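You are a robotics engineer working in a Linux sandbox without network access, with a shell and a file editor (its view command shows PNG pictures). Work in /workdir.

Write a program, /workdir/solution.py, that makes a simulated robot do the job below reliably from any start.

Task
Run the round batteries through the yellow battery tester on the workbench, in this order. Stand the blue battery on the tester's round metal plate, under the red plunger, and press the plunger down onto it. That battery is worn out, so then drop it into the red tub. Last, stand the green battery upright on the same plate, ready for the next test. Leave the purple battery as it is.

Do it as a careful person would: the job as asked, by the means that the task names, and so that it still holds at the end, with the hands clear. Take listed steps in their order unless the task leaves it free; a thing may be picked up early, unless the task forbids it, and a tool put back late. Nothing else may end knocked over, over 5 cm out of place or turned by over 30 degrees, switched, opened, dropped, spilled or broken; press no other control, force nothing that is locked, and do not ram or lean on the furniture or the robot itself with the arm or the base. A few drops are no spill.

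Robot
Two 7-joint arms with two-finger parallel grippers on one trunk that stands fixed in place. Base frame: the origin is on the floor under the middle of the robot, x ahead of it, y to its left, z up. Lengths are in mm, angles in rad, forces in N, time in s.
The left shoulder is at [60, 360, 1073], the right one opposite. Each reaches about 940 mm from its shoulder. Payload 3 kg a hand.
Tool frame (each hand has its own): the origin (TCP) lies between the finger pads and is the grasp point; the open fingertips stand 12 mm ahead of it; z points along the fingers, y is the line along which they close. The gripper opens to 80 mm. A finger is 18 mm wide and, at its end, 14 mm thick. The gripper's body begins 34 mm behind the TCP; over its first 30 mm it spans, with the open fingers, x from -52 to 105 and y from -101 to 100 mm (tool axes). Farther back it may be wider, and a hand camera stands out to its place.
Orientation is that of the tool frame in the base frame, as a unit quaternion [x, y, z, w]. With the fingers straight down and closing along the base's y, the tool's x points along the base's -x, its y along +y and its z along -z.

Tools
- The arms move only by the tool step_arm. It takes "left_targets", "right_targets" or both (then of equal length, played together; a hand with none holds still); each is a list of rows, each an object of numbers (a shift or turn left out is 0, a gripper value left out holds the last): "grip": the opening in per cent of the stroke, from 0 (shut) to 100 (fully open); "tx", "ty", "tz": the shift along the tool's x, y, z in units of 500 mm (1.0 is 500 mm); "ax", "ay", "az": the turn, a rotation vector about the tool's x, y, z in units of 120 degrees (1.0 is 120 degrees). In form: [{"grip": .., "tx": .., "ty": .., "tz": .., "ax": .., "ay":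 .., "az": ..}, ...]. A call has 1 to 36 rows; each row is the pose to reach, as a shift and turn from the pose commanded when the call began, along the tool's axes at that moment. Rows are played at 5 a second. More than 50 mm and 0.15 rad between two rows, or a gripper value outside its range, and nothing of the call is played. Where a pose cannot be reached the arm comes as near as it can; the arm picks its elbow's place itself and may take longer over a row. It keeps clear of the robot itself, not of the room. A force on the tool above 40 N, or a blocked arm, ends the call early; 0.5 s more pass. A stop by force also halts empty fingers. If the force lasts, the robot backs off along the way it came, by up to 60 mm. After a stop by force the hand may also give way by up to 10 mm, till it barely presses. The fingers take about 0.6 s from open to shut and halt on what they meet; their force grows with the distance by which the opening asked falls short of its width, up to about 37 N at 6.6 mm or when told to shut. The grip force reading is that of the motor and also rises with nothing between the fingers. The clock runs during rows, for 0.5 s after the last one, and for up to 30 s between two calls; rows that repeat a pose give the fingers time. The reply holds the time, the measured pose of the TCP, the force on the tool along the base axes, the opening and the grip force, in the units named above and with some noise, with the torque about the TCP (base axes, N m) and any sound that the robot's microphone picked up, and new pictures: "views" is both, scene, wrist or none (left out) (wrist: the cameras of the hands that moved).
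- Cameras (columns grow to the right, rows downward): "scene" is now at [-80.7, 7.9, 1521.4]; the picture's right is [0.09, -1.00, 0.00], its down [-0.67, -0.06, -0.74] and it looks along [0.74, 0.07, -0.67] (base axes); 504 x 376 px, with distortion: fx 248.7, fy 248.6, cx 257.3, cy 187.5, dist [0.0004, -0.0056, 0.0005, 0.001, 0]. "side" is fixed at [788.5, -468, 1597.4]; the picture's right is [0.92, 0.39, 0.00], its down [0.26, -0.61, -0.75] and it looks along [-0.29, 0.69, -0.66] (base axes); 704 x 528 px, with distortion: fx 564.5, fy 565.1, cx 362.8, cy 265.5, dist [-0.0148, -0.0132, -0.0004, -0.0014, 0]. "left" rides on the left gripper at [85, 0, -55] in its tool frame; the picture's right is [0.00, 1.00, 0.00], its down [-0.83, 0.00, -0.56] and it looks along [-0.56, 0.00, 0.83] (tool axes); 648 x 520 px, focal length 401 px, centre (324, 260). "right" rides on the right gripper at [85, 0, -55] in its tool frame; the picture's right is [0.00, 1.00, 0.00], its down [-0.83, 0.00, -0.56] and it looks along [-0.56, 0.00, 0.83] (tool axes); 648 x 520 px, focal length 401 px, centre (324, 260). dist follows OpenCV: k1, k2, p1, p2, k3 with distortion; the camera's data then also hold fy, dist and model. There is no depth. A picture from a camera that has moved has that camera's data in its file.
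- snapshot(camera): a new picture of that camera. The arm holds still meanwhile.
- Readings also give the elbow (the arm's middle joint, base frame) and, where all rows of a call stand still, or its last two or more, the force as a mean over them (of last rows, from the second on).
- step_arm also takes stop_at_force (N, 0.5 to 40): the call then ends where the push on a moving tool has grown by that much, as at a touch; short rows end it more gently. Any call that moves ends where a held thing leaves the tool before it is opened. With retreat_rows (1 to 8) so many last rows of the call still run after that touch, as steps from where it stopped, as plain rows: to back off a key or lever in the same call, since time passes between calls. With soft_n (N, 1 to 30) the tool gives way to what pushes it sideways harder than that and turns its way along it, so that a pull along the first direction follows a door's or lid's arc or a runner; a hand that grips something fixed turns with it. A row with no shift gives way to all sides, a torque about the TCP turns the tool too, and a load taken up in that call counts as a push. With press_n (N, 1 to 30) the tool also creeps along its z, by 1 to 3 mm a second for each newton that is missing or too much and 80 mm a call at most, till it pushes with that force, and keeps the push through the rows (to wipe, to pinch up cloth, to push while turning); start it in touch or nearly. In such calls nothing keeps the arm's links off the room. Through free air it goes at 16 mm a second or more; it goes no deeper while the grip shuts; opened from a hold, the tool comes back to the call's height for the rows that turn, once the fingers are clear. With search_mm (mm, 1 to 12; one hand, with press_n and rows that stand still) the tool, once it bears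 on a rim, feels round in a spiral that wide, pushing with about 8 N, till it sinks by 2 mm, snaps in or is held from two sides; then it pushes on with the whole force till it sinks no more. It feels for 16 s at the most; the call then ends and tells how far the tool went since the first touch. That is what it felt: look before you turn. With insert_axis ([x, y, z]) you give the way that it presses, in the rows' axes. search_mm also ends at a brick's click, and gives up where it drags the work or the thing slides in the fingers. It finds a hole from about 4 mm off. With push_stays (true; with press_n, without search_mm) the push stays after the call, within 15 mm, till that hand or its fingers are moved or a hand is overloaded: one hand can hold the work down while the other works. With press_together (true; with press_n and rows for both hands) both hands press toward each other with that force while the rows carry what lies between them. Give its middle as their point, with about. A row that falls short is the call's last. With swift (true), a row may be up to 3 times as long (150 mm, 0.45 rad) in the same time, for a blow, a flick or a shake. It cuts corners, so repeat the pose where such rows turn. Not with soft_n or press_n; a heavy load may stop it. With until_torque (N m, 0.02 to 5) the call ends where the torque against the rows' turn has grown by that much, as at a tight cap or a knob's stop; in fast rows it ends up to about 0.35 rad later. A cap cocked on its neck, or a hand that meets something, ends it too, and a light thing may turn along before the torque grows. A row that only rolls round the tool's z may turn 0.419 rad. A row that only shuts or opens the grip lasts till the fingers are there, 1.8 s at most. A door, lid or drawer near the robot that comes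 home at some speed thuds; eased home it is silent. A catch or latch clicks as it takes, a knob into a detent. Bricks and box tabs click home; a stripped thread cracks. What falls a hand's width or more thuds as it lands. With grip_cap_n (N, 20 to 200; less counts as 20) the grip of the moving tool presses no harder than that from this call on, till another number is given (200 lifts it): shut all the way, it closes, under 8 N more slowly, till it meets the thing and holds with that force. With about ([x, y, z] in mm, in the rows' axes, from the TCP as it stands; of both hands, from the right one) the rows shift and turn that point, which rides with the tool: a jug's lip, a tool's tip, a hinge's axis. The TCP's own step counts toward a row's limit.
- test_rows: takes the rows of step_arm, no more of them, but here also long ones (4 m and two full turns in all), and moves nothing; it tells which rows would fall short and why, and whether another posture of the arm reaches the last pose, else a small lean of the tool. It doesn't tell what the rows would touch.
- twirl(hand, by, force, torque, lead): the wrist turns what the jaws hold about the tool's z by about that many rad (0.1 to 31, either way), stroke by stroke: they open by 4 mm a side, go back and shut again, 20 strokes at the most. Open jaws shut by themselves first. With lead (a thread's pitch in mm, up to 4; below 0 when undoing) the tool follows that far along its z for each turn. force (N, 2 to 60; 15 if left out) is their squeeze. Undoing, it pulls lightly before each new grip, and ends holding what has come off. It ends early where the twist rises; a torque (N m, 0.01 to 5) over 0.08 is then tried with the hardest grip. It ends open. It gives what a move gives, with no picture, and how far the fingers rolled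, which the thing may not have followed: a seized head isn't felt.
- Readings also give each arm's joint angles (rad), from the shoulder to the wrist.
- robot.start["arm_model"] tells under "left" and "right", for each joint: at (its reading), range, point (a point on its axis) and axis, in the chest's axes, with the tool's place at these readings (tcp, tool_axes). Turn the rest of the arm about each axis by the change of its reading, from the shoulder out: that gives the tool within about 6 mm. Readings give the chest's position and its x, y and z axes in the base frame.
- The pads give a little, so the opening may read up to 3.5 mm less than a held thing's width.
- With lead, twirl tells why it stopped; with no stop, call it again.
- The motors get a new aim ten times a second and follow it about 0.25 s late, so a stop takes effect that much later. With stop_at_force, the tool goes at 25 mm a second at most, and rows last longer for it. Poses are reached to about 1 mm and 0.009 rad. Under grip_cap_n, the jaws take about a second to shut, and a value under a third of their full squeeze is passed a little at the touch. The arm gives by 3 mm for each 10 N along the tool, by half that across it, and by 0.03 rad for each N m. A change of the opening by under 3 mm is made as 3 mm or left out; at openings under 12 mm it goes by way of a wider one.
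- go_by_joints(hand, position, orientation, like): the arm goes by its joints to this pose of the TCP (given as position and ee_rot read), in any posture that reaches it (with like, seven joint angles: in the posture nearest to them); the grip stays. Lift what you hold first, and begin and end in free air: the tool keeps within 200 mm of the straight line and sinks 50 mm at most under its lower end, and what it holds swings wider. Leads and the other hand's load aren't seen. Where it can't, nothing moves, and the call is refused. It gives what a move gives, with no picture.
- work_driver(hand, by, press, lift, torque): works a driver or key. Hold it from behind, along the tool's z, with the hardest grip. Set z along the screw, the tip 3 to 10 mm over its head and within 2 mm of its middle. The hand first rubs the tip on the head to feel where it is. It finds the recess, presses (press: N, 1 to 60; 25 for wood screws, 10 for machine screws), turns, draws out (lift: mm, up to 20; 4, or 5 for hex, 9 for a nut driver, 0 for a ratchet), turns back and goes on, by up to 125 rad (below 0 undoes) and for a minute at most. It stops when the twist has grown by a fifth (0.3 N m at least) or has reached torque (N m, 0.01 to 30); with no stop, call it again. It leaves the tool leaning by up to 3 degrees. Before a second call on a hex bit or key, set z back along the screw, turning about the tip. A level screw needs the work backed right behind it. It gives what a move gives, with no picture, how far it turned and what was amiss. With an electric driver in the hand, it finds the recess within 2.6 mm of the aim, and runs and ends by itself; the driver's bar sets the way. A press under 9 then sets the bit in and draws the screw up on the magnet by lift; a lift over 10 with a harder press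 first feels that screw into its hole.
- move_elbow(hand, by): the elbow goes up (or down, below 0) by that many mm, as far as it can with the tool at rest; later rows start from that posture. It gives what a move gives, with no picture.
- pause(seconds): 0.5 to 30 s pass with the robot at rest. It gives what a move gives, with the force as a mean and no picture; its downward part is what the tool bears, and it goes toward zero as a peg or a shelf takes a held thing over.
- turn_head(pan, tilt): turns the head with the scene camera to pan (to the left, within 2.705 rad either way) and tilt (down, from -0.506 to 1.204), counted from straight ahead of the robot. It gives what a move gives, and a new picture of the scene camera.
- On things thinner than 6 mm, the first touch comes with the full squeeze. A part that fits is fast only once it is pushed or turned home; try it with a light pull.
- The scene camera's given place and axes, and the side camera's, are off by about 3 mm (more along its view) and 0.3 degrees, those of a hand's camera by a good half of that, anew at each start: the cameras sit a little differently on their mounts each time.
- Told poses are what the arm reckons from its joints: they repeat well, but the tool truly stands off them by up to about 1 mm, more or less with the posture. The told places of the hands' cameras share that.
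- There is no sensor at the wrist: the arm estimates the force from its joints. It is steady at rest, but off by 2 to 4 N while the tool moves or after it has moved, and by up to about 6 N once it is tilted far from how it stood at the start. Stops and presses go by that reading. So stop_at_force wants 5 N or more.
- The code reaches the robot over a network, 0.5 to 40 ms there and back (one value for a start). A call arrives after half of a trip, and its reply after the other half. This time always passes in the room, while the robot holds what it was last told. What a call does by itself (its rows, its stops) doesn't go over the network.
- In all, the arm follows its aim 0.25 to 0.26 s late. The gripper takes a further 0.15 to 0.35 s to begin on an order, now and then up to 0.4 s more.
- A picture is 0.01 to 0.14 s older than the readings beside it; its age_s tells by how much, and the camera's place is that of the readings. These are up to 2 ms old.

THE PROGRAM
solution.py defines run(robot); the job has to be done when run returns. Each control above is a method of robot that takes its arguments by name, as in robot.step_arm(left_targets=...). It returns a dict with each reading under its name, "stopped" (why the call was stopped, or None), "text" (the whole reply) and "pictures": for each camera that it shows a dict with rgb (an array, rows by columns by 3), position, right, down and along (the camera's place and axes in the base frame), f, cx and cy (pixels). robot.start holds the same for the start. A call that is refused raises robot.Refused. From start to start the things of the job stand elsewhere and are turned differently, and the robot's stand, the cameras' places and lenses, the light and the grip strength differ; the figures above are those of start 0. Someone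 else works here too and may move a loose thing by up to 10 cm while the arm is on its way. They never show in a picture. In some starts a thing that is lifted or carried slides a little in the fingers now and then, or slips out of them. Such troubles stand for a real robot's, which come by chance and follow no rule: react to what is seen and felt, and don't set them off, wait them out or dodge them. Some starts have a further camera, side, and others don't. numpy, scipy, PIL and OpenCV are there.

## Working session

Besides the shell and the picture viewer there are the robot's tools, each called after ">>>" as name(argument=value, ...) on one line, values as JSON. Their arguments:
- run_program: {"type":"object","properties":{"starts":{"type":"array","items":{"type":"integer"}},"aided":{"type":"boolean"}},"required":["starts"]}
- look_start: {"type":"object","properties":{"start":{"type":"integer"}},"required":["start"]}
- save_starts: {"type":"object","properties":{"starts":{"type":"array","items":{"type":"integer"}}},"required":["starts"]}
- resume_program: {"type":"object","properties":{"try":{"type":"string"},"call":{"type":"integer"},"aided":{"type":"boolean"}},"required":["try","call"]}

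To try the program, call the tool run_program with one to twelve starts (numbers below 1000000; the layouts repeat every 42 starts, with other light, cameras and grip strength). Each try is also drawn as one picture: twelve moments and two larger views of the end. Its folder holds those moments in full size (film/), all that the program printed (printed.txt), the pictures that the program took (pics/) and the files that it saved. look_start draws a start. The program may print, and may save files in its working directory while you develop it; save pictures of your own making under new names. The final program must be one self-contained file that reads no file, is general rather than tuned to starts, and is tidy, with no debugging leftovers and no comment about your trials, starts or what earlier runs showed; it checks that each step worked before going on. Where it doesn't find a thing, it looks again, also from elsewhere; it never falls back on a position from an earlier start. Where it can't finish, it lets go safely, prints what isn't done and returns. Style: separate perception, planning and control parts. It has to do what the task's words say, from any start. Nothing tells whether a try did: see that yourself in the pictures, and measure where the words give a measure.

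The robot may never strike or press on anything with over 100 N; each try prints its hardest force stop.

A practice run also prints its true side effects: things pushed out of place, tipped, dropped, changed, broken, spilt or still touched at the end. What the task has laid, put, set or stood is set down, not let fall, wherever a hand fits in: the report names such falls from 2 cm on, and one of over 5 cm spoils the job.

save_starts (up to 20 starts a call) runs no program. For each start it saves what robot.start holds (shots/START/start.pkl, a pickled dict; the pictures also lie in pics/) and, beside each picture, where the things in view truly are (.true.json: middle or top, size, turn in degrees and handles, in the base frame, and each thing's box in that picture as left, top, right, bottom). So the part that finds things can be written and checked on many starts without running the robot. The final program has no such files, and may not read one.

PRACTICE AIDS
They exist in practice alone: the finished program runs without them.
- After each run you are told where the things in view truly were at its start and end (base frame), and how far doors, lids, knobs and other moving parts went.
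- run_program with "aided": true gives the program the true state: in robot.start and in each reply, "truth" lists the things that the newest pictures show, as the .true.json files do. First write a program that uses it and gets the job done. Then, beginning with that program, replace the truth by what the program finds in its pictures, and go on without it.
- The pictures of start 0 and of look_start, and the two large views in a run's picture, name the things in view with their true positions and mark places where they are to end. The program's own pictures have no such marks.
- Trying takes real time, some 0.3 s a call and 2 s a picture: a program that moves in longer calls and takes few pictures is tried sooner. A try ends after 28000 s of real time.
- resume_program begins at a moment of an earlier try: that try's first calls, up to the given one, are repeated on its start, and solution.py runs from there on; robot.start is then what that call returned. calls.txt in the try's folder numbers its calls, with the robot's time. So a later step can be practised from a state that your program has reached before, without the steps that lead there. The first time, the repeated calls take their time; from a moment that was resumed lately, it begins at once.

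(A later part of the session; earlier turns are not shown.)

```bash
cd /workdir; cat src/b_perception.py
```

```text
# ======================================================================================
# Perception
# ======================================================================================

# Shades as log(red/green), log(green/blue) and log brightness, with the bench at WOOD.
WOOD = np.array([0.21, 0.38, 0.0])
PALETTE = {
    "wood": [WOOD, (0.25, 0.43, -0.4), (0.28, 0.48, -0.75), (0.15, 0.32, 0.15)],
    "yellow": [(0.04, 0.55, 0.3), (0.1, 0.75, 0.2), (0.2, 0.85, 0.05), (0.24, 1.2, -0.05),
               (0.3, 0.95, -0.4), (0.33, 1.5, -0.45)],
    "red": [(0.62, 0.07, 0.0), (1.0, 0.08, -0.3), (1.35, 0.1, -0.8), (0.9, 0.25, -0.6),
            (1.3, 0.42, -0.7)],
    "blue": [(-0.08, -0.24, -0.3), (-0.02, -0.2, -0.65), (-0.28, -0.4, -0.5),
             (-0.7, -0.5, -0.5)],
    "green": [(-0.14, 0.35, -0.45), (-0.12, 0.7, -0.8), (-0.5, 0.95, -0.9), (-0.5, 0.6, -0.5),
              (-0.08, 0.8, -0.4), (-0.08, 1.25, -0.45)],
    "purple": [(0.3, -0.27, -0.45), (0.65, -0.65, -0.7)],
    "bare": [(0.02, 0.04, 0.45), (0.04, 0.06, 0.1), (0.1, 0.17, 0.1), (0.07, 0.09, -0.35),
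             (0.14, 0.15, -0.2)],
    "dark": [(0.05, 0.07, -0.95), (0.08, 0.1, -1.6), (0.22, 0.4, -1.35), (0.22, 0.7, -1.1)],
    "teal": [(-0.5, 0.05, -0.5), (-1.0, 0.05, -0.6)],
}
SHADE_WEIGHTS = np.array([1.0, 1.0, 0.45], np.float32)

# Per material: how much each colour speaks for it, and the colours of things that may hide it.
# Every other colour speaks against it.
MATERIALS = {
    "housing": ({"yellow": 1}, ("red", "bare", "blue", "green")),
    "black": ({"dark": 1}, ("red", "bare", "blue", "green")),
    "plunger": ({"red": 1}, ()),
    "tub": ({"red": 1}, ("bare", "blue", "green", "dark")),
    "metal": ({"bare": 1}, ("red",)),
    **{colour: ({colour: 1, "bare": 0.5}, ("red", "dark")) for colour in COLOURS},
    "mirror": ({"bare": 1}, ("red",)),
    "held metal": ({"bare": 1}, ()),
    "held mirror": ({"bare": 1}, ()),
    "held wrap": ({"blue": 1, "green": 1, "bare": 0.5}, ()),
}

Patch = namedtuple("Patch", "material points normals areas")

# score: the evidence covered (px); match: its mean, at best 1; shown: the share that is in view.
Fit = namedtuple("Fit", "pose score match shown")


class View:
    """A picture of a hand camera, sorted into colours."""

    def __init__(self, picture, tool, opening):
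        self.camera = Pose(np.asarray(picture["position"], float), np.column_stack(
            [picture["right"], picture["down"], picture["along"]]))
        self.focal = picture["f"]
        self.centre = np.array([picture["cx"], picture["cy"]]) - 0.5
        self.size = np.array(picture["rgb"].shape[1::-1])
        self.colours = self._sort_colours(picture["rgb"])
        self.bench = self._bench_mask()
        self.tool, self.free, self._evidence = tool, np.ones(self.bench.shape, np.float32), {}
        for side in (-1, 1):
            self.hide(tool.apply([
                (x, side * (opening / 2 + y), z) for x in (-11, 11)
                for y, z in ((-1, 13), (16, 13), (-1, -10), (4, -40), (30, -40))]))

    @staticmethod
    def _sort_colours(rgb):
        smooth = cv2.GaussianBlur(rgb.astype(np.float32), (0, 0), 0.7) + 8
        red, green, blue = np.log(smooth).transpose(2, 0, 1)
        shades = np.dstack([red - green, green - blue, np.log(smooth.mean(axis=2))])
        sample = shades[::4, ::4].reshape(-1, 3)
        wooden = np.linalg.norm(sample[:, :2] - WOOD[:2], axis=1) < 0.2
        shades += (WOOD - np.median(sample[wooden] if wooden.any() else sample, axis=0))
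        planes = (shades * SHADE_WEIGHTS).transpose(2, 0, 1).copy()
        weights = {}
        for name, references in PALETTE.items():
            gaps = [sum((plane - value) ** 2 for plane, value in zip(planes, reference))
                    for reference in np.array(references, np.float32) * SHADE_WEIGHTS]
            weights[name] = (np.min(gaps, axis=0) + 1e-3) ** -3
        total = sum(weights.values())
        return {name: weight / total for name, weight in weights.items()}

    def _bench_mask(self):
        """The convex outline of the largest stretch of wood, tester and tub."""
        ground = sum(self.colours[name] for name in ("wood", "yellow", "red")) > 0.5
        ground = cv2.morphologyEx(ground.astype(np.uint8), cv2.MORPH_OPEN, np.ones((25, 25)))
        outlines, _ = cv2.findContours(ground, cv2.RETR_EXTERNAL, cv2.CHAIN_APPROX_SIMPLE)
        mask = np.zeros_like(ground)
        if outlines:
            cv2.fillConvexPoly(mask, cv2.convexHull(max(outlines, key=cv2.contourArea)), 1)
        return mask

    def outline(self, points):
        """The mask of the pixels that something with these corners takes up."""
        pixels = self.project(points).round().astype(np.int32)
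        return cv2.fillConvexPoly(np.zeros_like(self.free), cv2.convexHull(pixels), 1)

    def hide(self, points):
        self.free *= 1 - self.outline(points)
        self._evidence = {}

    def project(self, points):
        local = self.camera.local(points)
        return self.centre + self.focal * local[..., :2] / np.maximum(local[..., 2:], 1.0)

    def scale(self, point):
        """Pixels per mm at a point."""
        return self.focal / max(self.camera.local(point)[2], 1.0)

    def shows(self, point):
        pixel = self.project(point)
        return bool(np.all(pixel >= 0) and np.all(pixel < self.size))

    def ray(self, pixel):
        return unit(self.camera.R @ np.append((pixel - self.centre) / self.focal, 1.0))

    def meet(self, ray, level):
        return self.camera.p + ray * (level - self.camera.p[2]) / ray[2]

    def evidence(self, material, blur):
        """Two blurred maps: from -1 (not this material) to 1 (it is), and where that can be told."""
        key = material, round(2 * np.log2(max(blur, 0.7)))
        if key not in self._evidence:
            votes, covers = MATERIALS[material]
            told = 1 - sum((self.colours[name] for name in covers), np.zeros_like(self.free))
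            vote = sum((1 + weight) * self.colours[name] for name, weight in votes.items()) - told
            maps = np.dstack([vote * self.free, told * self.free])
            self._evidence[key] = cv2.GaussianBlur(maps, (0, 0), 2 ** (key[1] / 2))
        return self._evidence[key]

    def bare_radii(self, points):
        """How far (mm) there is nothing but wood round each of some points on the bench."""
        wood = np.pad((self.colours["wood"] * self.free > 0.3) * self.bench, 1)
        radii = cv2.distanceTransform(cv2.medianBlur(wood, 3), cv2.DIST_L2, 3)
        columns, rows = np.clip(self.project(points) + 1, 0, self.size + 1).astype(int).T
        return radii[rows, columns] * self.camera.local(points)[:, 2] / self.focal

    def blobs(self, colour, level, areas, gap):
        """Rays to the patches of a colour on the bench whose area (mm2) at a level is in range."""
        mask = (self.colours[colour] * self.free > 0.6) * self.bench
        mask = cv2.morphologyEx(mask, cv2.MORPH_OPEN, np.ones((2, 2)))
        span = int(gap * self.focal / max(self.camera.p[2] - level, 100.0)) | 1
        mask = cv2.morphologyEx(mask, cv2.MORPH_CLOSE, np.ones((span, span)))
        _, _, stats, middles = cv2.connectedComponentsWithStats(mask)
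        found = []
        for area, middle in zip(stats[1:, cv2.CC_STAT_AREA], middles[1:]):
            ray = self.ray(middle)
            if ray[2] < -0.3:
                area = area / self.scale(self.meet(ray, level)) ** 2 * (ray @ self.camera.axis)
                if areas[0] < area < areas[1]:
                    found.append((area, ray))
        return [ray for _, ray in sorted(found, key=lambda blob: -blob[0])[:5]]


def box_patches(material, box, spacing, faces=None):
    """Surface samples of a box's faces (each an axis and a side), without its underside."""
    patches = []
    for axis, side in faces or [(0, 0), (0, 1), (1, 0), (1, 1), (2, 1)]:
        grids = [centres(box[0][k], box[1][k], spacing) if k != axis else ([box[side][k]], 1)
                 for k in range(3)]
        points = np.array(list(product(*(grid[0] for grid in grids))), float)
        normals = np.tile(np.eye(3)[axis] * (2 * side - 1), (len(points), 1))
        areas = np.full(len(points), np.prod([grid[1] for grid in grids]))
        patches.append(Patch(material, points, normals, areas))
    return patches


def round_patch(material, start, end, spacing):
    """Surface samples of a line from (radius, z) to (radius, z), swept round the z axis."""
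    start, run = np.array(start, float), np.subtract(end, start)
    steps, width = centres(0, length(run), spacing)
    outward, upward = unit([run[1], -run[0]])
    points, normals, areas = [], [], []
    for radius, z in start + np.outer(steps, unit(run)):
        arcs, arc = centres(0, 2 * np.pi * radius, spacing)
        spokes = np.array([heading(angle) for angle in arcs / radius])
        points.append(spokes * radius + UP * z)
        normals.append(spokes * outward + UP * upward)
        areas.append(np.full(len(arcs), arc * width))
    return Patch(material, np.vstack(points), np.vstack(normals), np.concatenate(areas))


def keep(patch, chosen):
    return Patch(patch.material, patch.points[chosen], patch.normals[chosen], patch.areas[chosen])


class Model:
    """A thing's surface as samples, one patch for each material."""

    def __init__(self, patches, spacing):
        self.spacing, self.patches = spacing, []
        for material in dict.fromkeys(patch.material for patch in patches):
            parts = zip(*(patch[1:] for patch in patches if patch.material == material))
            self.patches.append(Patch(material, *map(np.concatenate, parts)))

    def seen_from(self, eye, pose, tester):
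        """The samples of the thing in a pose that the tester doesn't hide from an eye."""
        if tester is None:
            return self.patches
        patches = []
        for patch in self.patches:
            start = tester.local(pose.apply(patch.points + 2.0 * patch.normals))
            free = np.ones(len(start), bool)
            for box in TESTER_BOXES.values():
                hits = (np.array(box)[:, None] - start) / (tester.local(eye) - start + 1e-9)
                free &= hits.min(axis=0).max(axis=1).clip(0) >= hits.max(axis=0).min(axis=1)
            patches.append(keep(patch, free))
        return [patch for patch in patches if len(patch.points)]


def cell_model(wrap, band, end, spacing):
    radius, foot = CELL_RADIUS, -CELL_HALF
    return Model([round_patch(end, (0, foot), (radius, foot), spacing),
                  round_patch(wrap, (radius, foot), (radius, WRAP_END), spacing),
                  round_patch(band, (radius, WRAP_END), (radius, CAP_LEVEL), spacing),
                  round_patch(end, (radius, CAP_LEVEL), (0, CAP_LEVEL), spacing)], spacing)


def tester_model(spacing):
    def rounded(name, lift=0.0, by=0.8):
        low, high = np.array(TESTER_BOXES[name], float)
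        return low + (by, by, lift), high - by

    deck = TESTER_BOXES["base"][1][2]
    base = [keep(patch, np.hypot(*patch.points[:, :2].T) > RING_RADII[1] + spacing / 2)
            for patch in box_patches("housing", rounded("base", lift=4), spacing)]
    display = box_patches("housing", rounded("display"), spacing, [(0, 1), (1, 0), (1, 1), (2, 1)])
    ring = round_patch("black", (RING_RADII[1], deck), (RING_RADII[0], deck), spacing)
    plunger = box_patches("plunger", rounded("plunger", 0.3, 0.3), spacing / 1.5)
    return Model(base + display + plunger + [ring], spacing)


def tub_model(spacing):
    foot, rim = (TUB_RADII[0], 0), (TUB_RADII[1], TUB_HEIGHT)
    return Model([round_patch("tub", foot, rim, spacing),
                  round_patch("tub", rim, (0, TUB_HEIGHT), spacing)], spacing)


# Each thing has a coarse model for the search and a fine one for the measurement.
MODELS = {
    "tester": [tester_model(spacing) for spacing in (8, 2.5)],
    "tub": [tub_model(spacing) for spacing in (8, 3)],
    "held": [cell_model("held wrap", "held metal", "held mirror", spacing)
             for spacing in (3, 1.2)],
    **{colour: [cell_model(colour, "metal", "mirror", spacing) for spacing in (4, 1.5)]
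       for colour in COLOURS},
}


def overlap(patches, blur, view, origins, axes):
    """Per pose, in px: the evidence that the patches cover, their area in view and in all."""
    turns = (view.camera.R.T @ axes).transpose(0, 2, 1)
    shifts = view.camera.local(origins)[:, None]
    eyes = np.einsum("hij,hi->hj", axes, view.camera.p - origins)
    sums = np.zeros((len(origins), 3))
    for material, points, normals, areas in patches:
        local = points @ turns + shifts
        zoom = view.focal / np.maximum(local[..., 2], 20.0)
        facing = (eyes @ normals.T - np.sum(points * normals, axis=1)).clip(0)
        weights = facing * areas * zoom ** 3 / view.focal
        if material.endswith("mirror"):  # a cell's end is bright only where it mirrors the ceiling
            drops = view.camera.p[2] - origins[:, 2:] - axes[:, 2] @ points.T
            weights *= 2 * facing * (axes[:, 2] @ normals.T) > drops
        pixels = (local[..., :2] * zoom[..., None] + view.centre).astype(np.float32)
        values = cv2.remap(view.evidence(material, blur), pixels, None, cv2.INTER_LINEAR)
        sums[:, :2] += np.einsum("hp,hpc->hc", weights, values)
        sums[:, 2] += weights.sum(axis=1)
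    return sums


def best_guess(name, views, poses):
    """That one of many rough poses of a thing which suits the views best."""
    model = MODELS[name][0]
    origins, axes = (np.array(part) for part in zip(*poses))
    scores = sum(overlap(model.patches, 0.7 * model.spacing * view.scale(origins[0]), view,
                         origins, axes)[:, 0] for view in views)
    return poses[np.argmax(scores)]


def refine(name, views, pose, slides, turns=(), stages=(0, 1), tester=None):
    """Slide a thing along and turn it about the given directions till it suits the views best."""
    freedoms = np.array([np.r_[slide, 0, 0, 0] for slide in slides]
                        + [np.r_[0, 0, 0, np.multiply(axis, 0.03)] for axis in turns])
    for model in (MODELS[name][stage] for stage in stages):
        layers = [(model.seen_from(view.camera.p, pose, pose if name == "tester" else tester),
                   0.5 * model.spacing * view.scale(pose.p), view) for view in views]

        def moved(amounts, start=pose):
            twist = amounts @ freedoms
            return Pose(start.p + twist[:3], turn(twist[3:]) @ start.R)

        def overlaps(trial, layers=layers):
            return sum(overlap(*layer, trial.p[None], trial.R[None])[0] for layer in layers)

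        simplex = np.vstack([np.zeros(len(freedoms)), np.eye(len(freedoms)) * model.spacing * 0.7])
        result = minimize(lambda amounts: -overlaps(moved(amounts))[0], simplex[0],
                          method="Nelder-Mead", options={
                              "initial_simplex": simplex, "xatol": model.spacing / 40,
                              "fatol": np.inf, "maxfev": 400})
        pose = moved(result.x)
    score, seen, whole = overlaps(pose)
    return Fit(pose, score, score / max(seen, 1.0), seen / max(whole, 1.0))


def likeliest(fits):
    """Of several readings of the same pixels, the one that explains most."""
    return sorted(fits, key=lambda fit: fit.score)[-1:]


def best_fit(fits, match, shown):
    good = [fit for fit in fits if fit.match >= match and fit.shown >= shown]
    return max(good, key=lambda fit: fit.match * fit.shown, default=None)


def plunger_shows(views, tester):
    """Whether the plunger is seen where it belongs, which tells the tester's front from its back."""
    patches = [patch for patch in MODELS["tester"][1].patches if patch.material == "plunger"]
    sums = (overlap(patches, 1.0, view, tester.p[None], tester.R[None])[0] for view in views)
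    return any(score > 0.3 * whole for score, _, whole in sums)


def find_tester(views, level):
    """The tester's fit, or None. The bench's level need only be known roughly."""
    middle, fits = np.mean(TESTER_BOXES["base"], axis=0) * (1, 1, 0), []
    for view in views:
        for ray in view.blobs("yellow", level + 30, (3000, 25000), gap=25):
            spot = view.meet(ray, level + 30) - UP * 30
            seeing = [other for other in views if other is view or other.shows(spot)]
            readings = []
            for yaws in circle(32).reshape(8, 4):
                guess = best_guess("tester", [view], [
                    Pose(spot + shift - axes @ middle, axes)
                    for axes in turn(np.outer(yaws, UP)) for shift in level_grid(24, 5)])
                readings.append(refine("tester", seeing, guess, [EX, EY, UP], [UP], stages=[0]))
            fits += [refine("tester", seeing, fit.pose, [EX, EY, UP], [UP])
                     for fit in likeliest(readings)]
    return best_fit([fit for fit in fits if plunger_shows(views, fit.pose)], 0.75, 0.5)


def find_tub(views, level):
    fits = []
    for view in views:
        for ray in view.blobs("red", level + 45, (2200, 14000), gap=6):
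            spot = view.meet(ray, level + 45) - UP * 45
            guess = best_guess("tub", [view], [upright(spot + by) for by in level_grid(30, 7)])
            fits.append(refine("tub", [view], guess, [EX, EY]))
    return best_fit(fits, 0.75, 0.6)


def is_standing(cell):
    return cell.tilt < 0.05


def refine_resting(colour, views, cell, tester=None):
    """Refine a cell's place and, unless it stands on an end, its heading."""
    turns = [] if abs(cell.axis[2]) > 0.99 else [UP]
    return refine(colour, views, cell, [EX, EY], turns, tester=tester)


def cell_rays(colour, view, world):
    return view.blobs(colour, world.level + 20, (60, 2200), gap=12)


def find_cell(colour, views, world):
    """The fit of a cell that stands or lies on the bench or the tester, or None."""
    rests = ([UP], CELL_HALF), ([-UP], CELL_HALF), ([heading(a) for a in circle(16)], CELL_RADIUS)
    fits = []
    for view in views:
        for ray in cell_rays(colour, view, world):
            readings = []
            for floor, (axes, height) in product(world.floors(), rests):
                spot = view.meet(ray, floor + 16) - UP * 16
                if world.floor_under(spot) == floor:
                    guess = best_guess(colour, [view], [
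                        along(spot + shift + UP * height, axis)
                        for axis in axes for shift in level_grid(15, 5)])
                    readings.append(refine_resting(colour, [view], guess, world.tester))
            fits += likeliest(fit for fit in readings if world.has_room(fit.pose))
    return best_fit(fits, 0.6, 0.6)


def crossings(colour, views, world):
    """The points near the bench at which two views both show a patch of a colour."""
    for one, other in combinations(views, 2):
        for ray, cross in product(cell_rays(colour, one, world), cell_rays(colour, other, world)):
            near, far = np.linalg.lstsq(np.column_stack([ray, -cross]),
                                        other.camera.p - one.camera.p, rcond=None)[0]
            ends = one.camera.p + near * ray, other.camera.p + far * cross
            point = np.mean(ends, axis=0)
            if length(ends[0] - ends[1]) < 15 and -10 < point[2] - world.level < 90:
                yield point


def measure_cell(colour, views, world):
    """The fit of a cell in any attitude, from views that see it from different sides, or None."""
    resting = [refine_resting(colour, views, fit.pose, world.tester)
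               for fit in (find_cell(colour, [view], world) for view in views) if fit]
    starts = [fit.pose for fit in likeliest(resting)]
    for point, pitches in product(crossings(colour, views, world), ((0.4, 0.9), (1.3, 1.8, 2.3))):
        axes = [np.sin(pitch) * heading(yaw) + np.cos(pitch) * UP
                for pitch in pitches for yaw in circle(16)]
        starts.append(best_guess(colour, views, [
            along(point + 5 * axis + shift + UP * rise, axis)
            for axis in axes for shift in level_grid(6, 3) for rise in (-10, -3)]))
    leaning = [refine(colour, views, start, [EX, EY, UP], start.R.T[:2], tester=world.tester)
               for start in starts]
    leaning = [fit._replace(score=fit.score * 0.93, pose=along(fit.pose.p, fit.pose.axis))
               for fit in leaning if world.has_room(fit.pose) and world.props_up(colour, fit.pose)]
    return best_fit(likeliest(resting + leaning), 0.5, 0.4)


def measure_hold(view, load):
    """How a cell sits in the fingers (its pose in the tool's frame), as far as the view tells."""
    slid = refine("held", [view], view.tool @ load, view.tool.R.T)
    turned = refine("held", [view], slid.pose, view.tool.R.T, [view.tool.R[:, 1]])
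    fit = turned if turned.score > 1.12 * slid.score else slid
    at_the_pads = distances("held", fit.pose.local([view.tool.p]))[0] < 8
    return view.tool.inverse() @ fit.pose if fit.match > 0.6 and at_the_pads else load


def find_in_tub(view, tub):
    """A rough fit of a cell that shows through the tub's opening, or None."""
    if not view.shows(tub.p + UP * TUB_HEIGHT):
        return None
    opening = view.outline(tub.apply(
        [heading(angle) * (TUB_RADII[0] - 4) + UP * TUB_HEIGHT for angle in circle(24)]))
    contents = sum(view.colours[name] for name in ("blue", "purple", "bare")) * view.free > 0.5
    cell, pixels = tub.shifted(UP * (TUB_WALL + CELL_HALF)), np.sum(opening * contents)
    return Fit(cell, pixels, 1.0, 1.0) if pixels > 150 * view.scale(cell.p) ** 2 else None


class World:
    """What is known of the bench and the things on it."""

    def __init__(self):
        self.level, self.level_weight = ROUGH_LEVEL, 0.0
        self.poses = {}
        self.last_places = {}
        self.grid = np.array(list(product(range(400, 1100, 30), range(-600, 600, 30))), float)
        self.bare = np.zeros(len(self.grid), bool)

    @property
    def tester(self):
        return self.poses.get("tester")

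    def floors(self):
        return self.level, self.level + PLATE_TOP

    def over_tester(self, point):
        low, high = np.array(TESTER_BOXES["base"])[:, :2]
        local = self.tester.local(point)[:2] if self.tester else np.inf
        return bool(np.all((low < local) & (local < high)))

    def over_tub(self, point):
        return "tub" in self.poses and level_distance(point, self.poses["tub"].p) < TUB_RADII[0]

    def floor_under(self, point):
        return self.floors()[self.over_tester(point)]

    def has_room(self, cell):
        """Whether a cell can be in a pose without sinking into the bench or the tester."""
        core = cell.apply(cell_outline(shrink=4))
        if self.tester and distances("tester", self.tester.local(core)).min() == 0:
            return False
        return core[:, 2].min() > self.level

    def props_up(self, colour, cell):
        """Whether there is a thing for a cell in this pose to lean on."""
        outline = cell.apply(cell_outline())
        return any(distances(name, pose.local(outline)).min() < 4
                   for name, pose in self.poses.items() if name != colour)

    def bench_grid(self):
        return np.column_stack([self.grid, np.full(len(self.grid), self.level)])

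    def bare_spots(self):
        return self.bench_grid()[self.bare]

    def forget(self, name):
        if name in self.poses:
            self.last_places[name] = self.poses.pop(name).p

    def observe(self, views, names):
        """Measure those of the named things that the views show, and tell which they are."""
        seen = set()
        for name in names:
            fit = self._measure(name, views)
            if fit:
                seen.add(name)
            if fit and not self._is_glimpse(name, fit):
                self.poses[name] = self._levelled(fit, views) if name == "tester" else fit.pose
        for view in views:
            self.bare |= view.bare_radii(self.bench_grid()) > 40
        return seen

    def _is_glimpse(self, name, fit):
        """Whether a fit only confirms a thing's place, as too little shows to measure it."""
        unmoved = name in self.poses and length(fit.pose.p - self.poses[name].p) < 12
        return unmoved and fit.shown < (0.8 if name == "tester" else 0.5)

    def _levelled(self, fit, views):
        """Average the bench's level over the tester's fits, and set the tester on that level."""
        self.level_weight += fit.score ** 2
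        self.level += (fit.pose.p[2] - self.level) * fit.score ** 2 / self.level_weight
        views = [view for view in views if view.shows(fit.pose.p)] or views
        start = fit.pose.shifted(UP * (self.level - fit.pose.p[2]))
        return refine("tester", views, start, [EX, EY], [UP], stages=[1]).pose

    def _measure(self, name, views):
        """A thing's fit where it was, or, if that is in doubt, wherever it explains clearly more."""
        known = self._follow(name, views)
        if known and known.match > (0.7 if name in COLOURS else 0.8):
            return known if known.shown > (0.3 if self._is_glimpse(name, known) else 0.5) else None
        found = self._find(name, views)
        if name in COLOURS and known and known.match > 0.5 and known.shown > 0.5:
            return found if found and found.score > 1.25 * known.score else known
        return found

    def _follow(self, name, views):
        pose = self.poses.get(name)
        views = [view for view in views if pose and view.shows(pose.p + UP * 10)]
        if not views:
            return None
        if name == "tester":
            return refine(name, views, pose, [EX, EY, UP], [UP])
        if name == "tub":
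            return refine(name, views, upright([*pose.p[:2], self.level]), [EX, EY])
        if is_standing(pose):
            pose = Pose(np.array([*pose.p[:2], self.floor_under(pose.p) + CELL_HALF]), pose.R)
        return refine_resting(name, views, pose, self.tester)

    def _find(self, name, views):
        if name == "tester":
            return find_tester(views, self.level)
        if name == "tub":
            return find_tub(views, self.level)
        lost = name == "blue" and name not in self.poses and "tub" in self.poses
        return lost and find_in_tub(views[0], self.poses["tub"]) or find_cell(name, views, self)
```

```bash
cd /workdir; cat src/c_planning.py
```

```text
# ======================================================================================
# Planning
# ======================================================================================

# The hand holds a cell from the side, leaning, so that both fit under the plunger.
USUAL_LEAN = np.radians(57)
# Seen from the tester's front, the hand comes in at this angle, between display and post.
ENTRY_ANGLE = np.radians(37)
STROKE = 80.0
SLIGHT, NARROW, WIDE = 5, 12, 38  # openings beyond a cell's width
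MARGINS = (6.0, 4.0, 2.0)
# The forearm stays this high over the bench: at least over flat clutter, if it can over all things.
LEAST_HEADROOM, AMPLE_HEADROOM = 25.0, 75.0

# lean: from the cell's axis; height: of the TCP over the cell's foot; back: behind its axis;
# twist: about the tool's z, where a quarter turn brings the pads to the cell's ends.
Grasp = namedtuple("Grasp", "lean height back twist", defaults=[0.0])
USUAL_GRASPS = [Grasp(USUAL_LEAN, 35, 3), Grasp(np.radians(64), 37, 5), Grasp(np.radians(48), 39, 4)]
OTHER_GRASPS = [Grasp(side * lean, height, 4 * np.sin(side * lean)) for height in (30, 20, 41, 10)
                for lean in np.radians([90, 75, 105, 45, 120, 20, 135, 160]) for side in (1, -1)]
END_GRASPS = [Grasp(np.pi / 2, CELL_HALF, back, side * np.pi / 2)
              for back in (4, 7) for side in (1, -1)]
# For a cell in a tight place: with the fingertips only, or askew, so that closing turns the cell.
TIGHT_GRASPS = [Grasp(side * lean, height, side * back, twist) for height, back, twist in (
    (25, 8, 0), (38, 8, 0), (12, 8, 0), (25, 4, 0.45), (25, 4, -0.45), (25, 8, 0.45), (25, 8, -0.45))
    for lean in np.radians([90, 70, 110]) for side in (1, -1)]
TIGHT_GRASPS += [grasp._replace(twist=grasp.twist + skew)
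                 for grasp in END_GRASPS for skew in (0.3, -0.3)]

# path: the way in, up to the grasp; out: the way out; ahead: the way on to the cell's goal.
Pick = namedtuple("Pick", "hand opening path out ahead")


def tool_axes(yaw, lean):
    """The tool's axes when its camera faces along a heading and it leans that way from plumb."""
    z = np.sin(lean) * heading(yaw) - np.cos(lean) * UP
    x = np.cos(lean) * heading(yaw) + np.sin(lean) * UP
    return np.column_stack([x, np.cross(z, x), z])


def grasp_pose(grasp, roll):
    """The tool's pose in the frame of the cell."""
    return Pose(UP * (grasp.height - CELL_HALF) - grasp.back * heading(roll),
                tool_axes(roll, grasp.lean) @ turn(UP * grasp.twist))


def standing_lean(load):
    """The tool's lean at which its load stands upright."""
    return np.arctan2(load.axis[0], -load.axis[2])


def opening_for(load, spare):
    return round(min(held_width(load) + spare, STROKE))


def resting_leans(load):
    """The tool's leans at which its load stands or lies, each with the height of its middle."""
    if held_by_ends(load):
        return [(0.0, CELL_RADIUS), (0.6, CELL_RADIUS)]
    lean = standing_lean(load)
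    rests = (lean, CELL_HALF), (lean - np.pi / 2, CELL_RADIUS), (lean + np.pi / 2, CELL_RADIUS)
    return [rest for rest in rests if np.cos(rest[0]) > 0.4]


def backward(pose):
    """The level direction in which the fingers draw off."""
    ahead = unit(np.cross(UP, pose.R[:, 1]))
    return -ahead if ahead @ pose.axis > 0 else ahead


def holding(load, point, axes):
    """The tool's pose with these axes that puts the middle of its load at a point."""
    return Pose(point - axes @ load.p, axes)


def between(start, end, step, swing):
    """Even steps, no longer than step (mm) and swing (rad), from one pose to another."""
    rotation = turn_between(start.R, end.R)
    count = int(np.ceil(max(length(end.p - start.p) / step, length(rotation) / swing, 1)))
    return [Pose(start.p + share * (end.p - start.p), start.R @ turn(share * rotation))
            for share in np.arange(1, count + 1) / count]


def sampled(path, step=10.0, swing=0.1):
    return [pose for leg in zip(path, path[1:]) for pose in between(*leg, step, swing)]


def box_skin(low, high, spacing):
    """Points on a box, each with a radius of nought."""
    lines = [np.linspace(a, b, int(np.ceil(abs(b - a) / spacing)) + 1) for a, b in zip(low, high)]
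    points = np.array(list(product(*lines, [0.0])))
    return points[np.any((points[:, :3] == low) | (points[:, :3] == high), axis=1)]


@lru_cache(maxsize=None)
def hand_body(opening):
    """The hand as points and balls (x, y, z, radius)."""
    sections = (0, 14, -8, 12), (0, 20, -22, -12), (2, 26, -36, -26)
    finger = np.vstack([box_skin((-9, opening / 2 + inner, low), (9, opening / 2 + outer, top), 5)
                        for inner, outer, low, top in sections])
    parts = [finger, finger * (1, -1, 1, 1)]
    parts += [box_skin((-17, -101, -44), (17, 101, -36), 9),
              box_skin((-28, -101, -95), (28, 101, -50), 16),
              box_skin((-52, -25, -95), (-22, 25, -45), 10),
              box_skin(CAMERA_PLACE - 13, CAMERA_PLACE + 13, 13),
              [(0, 0, z, 45) for z in (-120, -160, -200)]]
    return np.vstack(parts)


def cell_body(load, shrink=0.0):
    points = load.apply(cell_outline(shrink))
    return np.column_stack([points, np.zeros(len(points))])


def laden_body(opening, load):
    body = hand_body(round(opening))
    return np.vstack([body, cell_body(load)]) if load else body


class Chain:
    """An arm's joints as the robot describes them."""

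    def __init__(self, start, hand):
        model = start["arm_model"][hand]
        chest = Pose(np.array(start["chest position"]), np.transpose(start["chest axes"]))
        self.zero = np.array(model["at"])
        self.low, self.high = np.transpose(model["range"]) + [[0.1], [-0.1]]
        self.low[3] = max(self.low[3], 0.65)  # the elbow stays bent
        self.middle, self.half = (self.high + self.low) / 2, (self.high - self.low) / 2
        self.points, self.axes = chest.apply(model["point"]), np.array(model["axis"]) @ chest.R.T
        self.tool = chest @ Pose(np.array(model["tcp"]), np.transpose(model["tool_axes"]))
        self.shoulder, self.inward = self.points[0], -1 if hand == "left" else 1
        self.seeds = np.array([(0.3, 0.4, elbow, 1.6, forearm, 0.6, roll) for elbow, forearm, roll
                               in product((-0.9, 0, 0.9), (-2.2, -1, 0, 1, 2.2), (-2.5, -0.8, 0.9))])

    def forward(self, postures):
        """Per posture: the TCP, the tool's axes, and a point on and the direction of each joint."""
        turns, shifts = np.tile(np.eye(3), (len(postures), 1, 1)), np.zeros((len(postures), 3))
        points, axes = [], []
        for point, axis, angles in zip(self.points, self.axes, (postures - self.zero).T):
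            points.append(turns @ point + shifts)
            axes.append(turns @ axis)
            turns = turns @ turn(np.outer(angles, axis))
            shifts = points[-1] - turns @ point
        return (turns @ self.tool.p + shifts, turns @ self.tool.R,
                np.stack(points, axis=1), np.stack(axes, axis=1))

    def forearm(self, postures):
        """Per posture: the middles of the forearm's balls."""
        _, _, points, axes = self.forward(postures)
        back = axes[:, 4] * np.sign(np.sum(axes[:, 4] * (points[:, 3] - points[:, 5]), 1))[:, None]
        return points[:, 5:6] + FOREARM[:, :2] @ np.stack([self.inward * axes[:, 5], back], axis=1)

    def solve(self, postures, pose, rounds, centring):
        """Bring postures to a pose of the tool; also tell which got there, with the elbow up."""
        low, high = np.minimum(self.low, postures), np.maximum(self.high, postures)
        for _ in range(rounds):
            tcps, turns, points, axes = self.forward(postures)
            errors = np.hstack([(pose.p - tcps) / 300, Rotation.from_matrix(
                pose.R @ turns.transpose(0, 2, 1)).as_rotvec()])[..., None]
            effects = np.dstack([np.cross(axes, tcps[:, None] - points) / 300, axes])
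            jacobians = effects.transpose(0, 2, 1)
            ease = -centring * ((postures - self.middle) / self.half)[..., None] ** 3
            steps = (ease + effects @ np.linalg.solve(
                jacobians @ effects + 1e-3 * np.eye(6), errors - jacobians @ ease))[..., 0]
            steps /= np.maximum(np.abs(steps).max(axis=1, keepdims=True) / 0.4, 1)
            postures = np.clip(postures + steps, low, high)
        there = np.linalg.norm(errors[..., 0], axis=1) < 0.015
        return postures, there & (points[:, 3, 2] > self.shoulder[2])

    def may_reach(self, pose):
        return length(pose.p - WRIST_DEPTH * pose.axis - self.shoulder) < 805

    def starts(self, pose):
        """Different postures for a pose of the tool."""
        postures, there = self.solve(self.seeds, pose, 30, centring=0.1)
        return postures[there][np.unique(postures[there].round(), axis=0, return_index=True)[1]]

    def trails(self, postures, path):
        """The postures through which the arm follows a path from each start; and which keep up."""
        trails, good = [postures], np.ones(len(postures), bool)
        for pose in sampled(path, step=40, swing=0.2):
            postures, there = self.solve(postures, pose, 4, centring=0.02)
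            trails.append(postures)
            good &= there
        return np.stack(trails, axis=1), good


class Planner:
    """Ways for the hands that are clear of the known things and within reach."""

    def __init__(self, world, start):
        self.world = world
        self.chains = {hand: Chain(start, hand) for hand in HANDS}

    # ---- room and reach

    def clearance(self, body, poses, things, floor):
        """The least gap between a body in these poses and the things or a floor over the bench."""
        points = np.concatenate([pose.apply(body[:, :3]) for pose in poses])
        gaps = [points[:, 2] - self.world.level - floor]
        gaps += [distances(name, pose.local(points)) for name, pose in things.items()]
        return np.min(np.min(gaps, axis=0) - np.tile(body[:, 3], len(poses)))

    def is_clear(self, body, path, things, margin):
        """Whether a body keeps a margin from the things, and off the bench, along a path."""
        floor = 1.5 - margin
        return (self.clearance(body, path[-1:], things, floor) >= margin
                and self.clearance(body, sampled(path[:1] + path), things, floor) >= margin)

    def others(self, colour):
        return {name: pose for name, pose in self.world.poses.items() if name != colour}

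    def headroom(self, hand, postures):
        """Per posture: the forearm's height over the bench, or nought if it comes near a thing."""
        balls, radii = self.chains[hand].forearm(postures.reshape(-1, 7)), FOREARM[:, 2]
        rooms = balls[..., 2] - radii - self.world.level
        for name, pose in self.world.poses.items():
            gaps = distances(name, pose.local(balls.reshape(-1, 3))).reshape(rooms.shape) - radii
            rooms[gaps < 15] = 0.0
        return rooms.min(axis=1).reshape(postures.shape[:-1])

    def postures(self, hand, path):
        """Postures from which an arm can follow a path, each with its headroom, the best first."""
        joints = self.chains[hand]
        starts = joints.starts(path[0]) if all(map(joints.may_reach, path)) else []
        if not len(starts):
            return []
        trails, good = joints.trails(starts, path)
        rooms = self.headroom(hand, trails).min(axis=1).clip(max=AMPLE_HEADROOM) * good
        strains = np.mean(((trails - joints.middle) / joints.half) ** 4, axis=(1, 2))
        return [(starts[index], rooms[index]) for index in np.argsort(200 * strains - rooms)
                if rooms[index] >= LEAST_HEADROOM]

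    def entries(self, hand, path):
        """Poses aloft from which an arm can follow a path, each with a posture and its headroom."""
        if all(map(self.chains[hand].may_reach, path)):
            for top in self.aloft(hand, path[0]):
                postures = self.postures(hand, [top] + path)
                if postures:
                    return [(top, *posture) for posture in postures]
        return []

    def reaches(self, hand, path):
        return bool(self.entries(hand, path))

    def suits(self, hand, posture, route, path, room=LEAST_HEADROOM):
        """Whether a posture leads safely along a route, then along a path with some headroom."""
        joints = self.chains[hand]
        way, arrives = joints.trails(posture[None], route)
        trail, follows = joints.trails(way[:, -1], route[-1:] + path)
        rooms = self.headroom(hand, way[0])
        return bool(arrives[0] and follows[0] and rooms.min() >= min(LEAST_HEADROOM, rooms[0] - 5)
                    and self.headroom(hand, trail[0]).min() >= room)

    def stays_clear(self, hand, posture, path):
        """Whether the forearm keeps off the bench and the things on a path that has been begun."""
        return self.headroom(hand, self.chains[hand].trails(posture[None], path)[0]).min() > 12

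    def easy_yaw(self, hand, point):
        """The heading from which a hand best comes at a point."""
        natural = bearing(point - self.chains[hand].shoulder)
        if self.world.tester is None:
            return natural
        entry = self.world.tester.yaw + ENTRY_ANGLE
        if self.world.over_tester(point):
            return entry
        return natural + np.clip(bearing(heading(entry - natural)) / 3, -0.4, 0.4)

    # ---- free moves

    def route(self, start, goal, body):
        """The lowest way from one pose to another with room to spare."""
        def room(poses):
            return self.clearance(body, poses, self.world.poses, floor=20)

        needed = min(15.0, room([start]) - 0.5, room([goal]) - 0.5)
        for height in self.world.level + np.array([0, 100, 135, 170, 210]):
            corners = [pose.shifted(UP * (height - pose.p[2]))
                       for pose in (start, goal) if pose.p[2] < height - 5]
            if room(sampled([start] + corners + [goal], step=15)) >= needed:
                break
        return corners + [goal]

    def aloft(self, hand, pose):
        """Poses over the given one, high enough for a move by the joints, ever nearer the robot."""
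        top = pose.shifted(UP * max(self.world.level + 235 - pose.p[2], 0))
        inward = unit((self.chains[hand].shoulder - top.p) * (1, 1, 0))
        return [top.shifted(inward * by) for by in (0, 110)]

    def escape(self, pose, body):
        """The roomiest way out of a tight place."""
        back = backward(pose) * 70
        ways = [[UP * 70], [back, back + UP * 70], [pose.axis * -100]]
        paths = [[pose.shifted(by) for by in way] for way in ways]
        return max(paths, key=lambda path: min(5.0, self.clearance(
            body, sampled([pose] + path)[1:], self.world.poses, floor=-5)))

    def rest_pose(self, hand, pose):
        """Beside the bench, out of the other arm's way, with the hand turned as little as can be."""
        shoulder = self.chains[hand].shoulder
        place = np.array([shoulder[0] + 360, shoulder[1] * 1.25, self.world.level + 330])
        return Pose(place, tool_axes(0.0 if pose.R[0, 0] > 0 else np.pi, 0.0))

    def lookout(self, hand, point, yaw, distance, body):
        """A pose from which the hand's camera looks at a point along a heading, or None."""
        slant, leans = (0.1, (0.7, 0.5)) if self.world.over_tub(point) else (0.6, (USUAL_LEAN, 0.85))
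        for away, lean in product((distance, distance + 50), leans):
            camera, axes = point - away * tool_axes(yaw, slant)[:, 2], tool_axes(yaw, lean)
            pose = Pose(camera - axes @ CAMERA_PLACE, axes)
            if self.is_clear(body, [pose], self.world.poses, 20) and self.reaches(hand, [pose]):
                return pose
        return None

    def search_points(self):
        """Points that cover the part of the bench within reach."""
        return [np.array([x, y, self.world.level]) for x in (720, 900)
                for y in (0, -280, 280, -540, 540)]

    # ---- putting down

    def can_place(self, path, load, things, margin, spare=NARROW):
        """Whether a held cell, and the hand that lets go of it, keep clear along a path."""
        return (self.is_clear(hand_body(opening_for(load, spare)), path, things, margin)
                and self.is_clear(cell_body(load), path[:-1], things, margin))

    def onto_plate(self, hand, load, things):
        """Ways to stand a held cell on the plate, coming in level under the plunger."""
        tester, lean = self.world.tester, standing_lean(load)
        if held_by_ends(load) or not 0.7 < lean < 1.2:
            return
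        angles = sorted(np.radians(np.arange(-59, 100, 4)), key=lambda a: abs(a - ENTRY_ANGLE))
        ends = [holding(load, tester.p + UP * (PLATE_TOP + CELL_HALF),
                        tool_axes(tester.yaw + angle, lean)) for angle in angles]
        paths = [[end.shifted(backward(end) * out + UP * rise)
                  for out, rise in ((105, 45), (60, 10), (0, 10), (0, 0))] for end in ends]
        for margin in MARGINS[1:]:
            tight = []
            for path in paths:
                if not self.can_place(path, load, things, margin):
                    tight.append(path)
                elif self.reaches(hand, path):
                    yield path
            paths = tight

    def into_tub(self, hand, load, things):
        """Ways to bring a held cell into the tub, each as deep as the hand allows."""
        tub = self.world.poses["tub"]
        for lean, swing in product((0.4, 0.65, USUAL_LEAN), (0, -0.4, 0.4, -0.8)):
            axes = tool_axes(self.easy_yaw(hand, tub.p) + swing, lean)
            over = holding(load, tub.p + UP * (TUB_HEIGHT + 50), axes)
            back = backward(over) * np.sin(lean)
            paths = ([over.shifted(by) for by in (back * 120 + UP * 15, back * 50, 0, -UP * depth)]
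                     for depth in range(74, 24, -4))
            path = next((p for p in paths if self.can_place(p, load, things, 2.5, SLIGHT)), None)
            if path and self.reaches(hand, path):
                yield path

    def onto_bench(self, hand, load, things):
        """Ways to put a held cell on a bare spot: standing, or else lying with its plus end near."""
        handy = self.world.tester.p - 160 * heading(self.world.tester.yaw + ENTRY_ANGLE)
        spots = [spot for spot in self.world.bare_spots() if all(
            distances(name, pose.local([spot + UP * 10]))[0] > 70 for name, pose in things.items())]
        for spot in sorted(spots, key=lambda spot: length(spot - handy))[:30:3]:
            ahead = heading(self.easy_yaw(hand, spot))
            for lean, height in resting_leans(load):
                ends = [holding(load, spot + UP * height, tool_axes(yaw, lean))
                        for yaw in circle(12)]
                ends.sort(key=lambda end: ahead @ (
                    backward(end) if height == CELL_HALF else (end @ load).axis))
                for end in ends[:7]:
                    path = [end.shifted(UP * rise) for rise in (60, 12, 4)]
                    if self.can_place(path, load, things, MARGINS[1]) and self.reaches(hand, path):
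                        yield path[:2] + [end]

    # ---- picking up

    def way_to_grasp(self, cell, end, things, margin):
        """The finger opening and the ways in and out for a grasp, or None if there's no room."""
        load, back = end.inverse() @ cell, backward(end)
        ways = [[end.axis * -130, end.axis * -60], [back * 105 + UP * 45, back * 60],
                [UP * 120, UP * 60]]
        for opening in (opening_for(load, WIDE), opening_for(load, NARROW)):
            body = hand_body(opening)
            if not self.is_clear(body, [end], things, margin):
                continue
            for way in ways:
                path = [end.shifted(by) for by in way] + [end]
                if not (self.is_clear(body, path, things, margin)
                        and self.is_clear(body, path, {"cell": cell}, 2.0)):
                    continue
                for out in [UP * 45], [UP * 8, way[1] + UP * 8], [way[1]]:
                    out = [end.shifted(by) for by in out]
                    if (self.is_clear(hand_body(opening_for(load, 0)), [end] + out, things, margin)
                            and self.is_clear(cell_body(load, 2), [end] + out, things, 0.1)):
                        return opening, path, out
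        return None

    def picks(self, colour, cell, hand, grasps, plan):
        """Ways to pick a cell up from which a plan leads on, the easiest first."""
        things, easy = self.others(colour), tool_axes(self.easy_yaw(hand, cell.p), USUAL_LEAN)

        @lru_cache(maxsize=None)
        def onward(grasp):
            return next(plan(hand, gripped(grasp_pose(grasp, 0).inverse()), things), None)

        options = [(length(turn_between(easy, end.R)) + 0.25 * np.sqrt(rank), grasp, end)
                   for rank, grasp in enumerate(grasps)
                   for end in (cell @ grasp_pose(grasp, roll) for roll in circle(48))
                   if end.axis[2] < -0.35 and self.chains[hand].may_reach(end)]
        options = [option[1:] for option in sorted(options, key=lambda option: option[0])]
        for margin in MARGINS:
            tight = []
            for grasp, end in options:
                if onward(grasp):
                    way = self.way_to_grasp(cell, end, things, margin)
                    if way is None:
                        tight.append((grasp, end))
                    elif self.reaches(hand, way[1]):
                        yield Pick(hand, *way, onward(grasp))
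            options = tight

    # ---- pressing

    def presses(self, hand):
        """Ways to bring the shut fingertips onto the plunger, over the plate."""
        tester = self.world.tester
        top = tester.apply((3, 0, TESTER_BOXES["plunger"][1][2]))
        for lean, angle in product((0.79, 0.5), (0, 0.3, -0.3, 0.6, -0.6)):
            axes = tool_axes(tester.yaw + angle, lean)
            end = Pose(top - axes @ FINGERTIP, axes)
            path = [end.shifted(-55 * heading(tester.yaw + angle) + UP * 25), end.shifted(UP * 10)]
            if (self.is_clear(hand_body(0), path, self.world.poses, 5)
                    and self.reaches(hand, path + [end.shifted(-30 * UP)])):
                yield path + [end]
```

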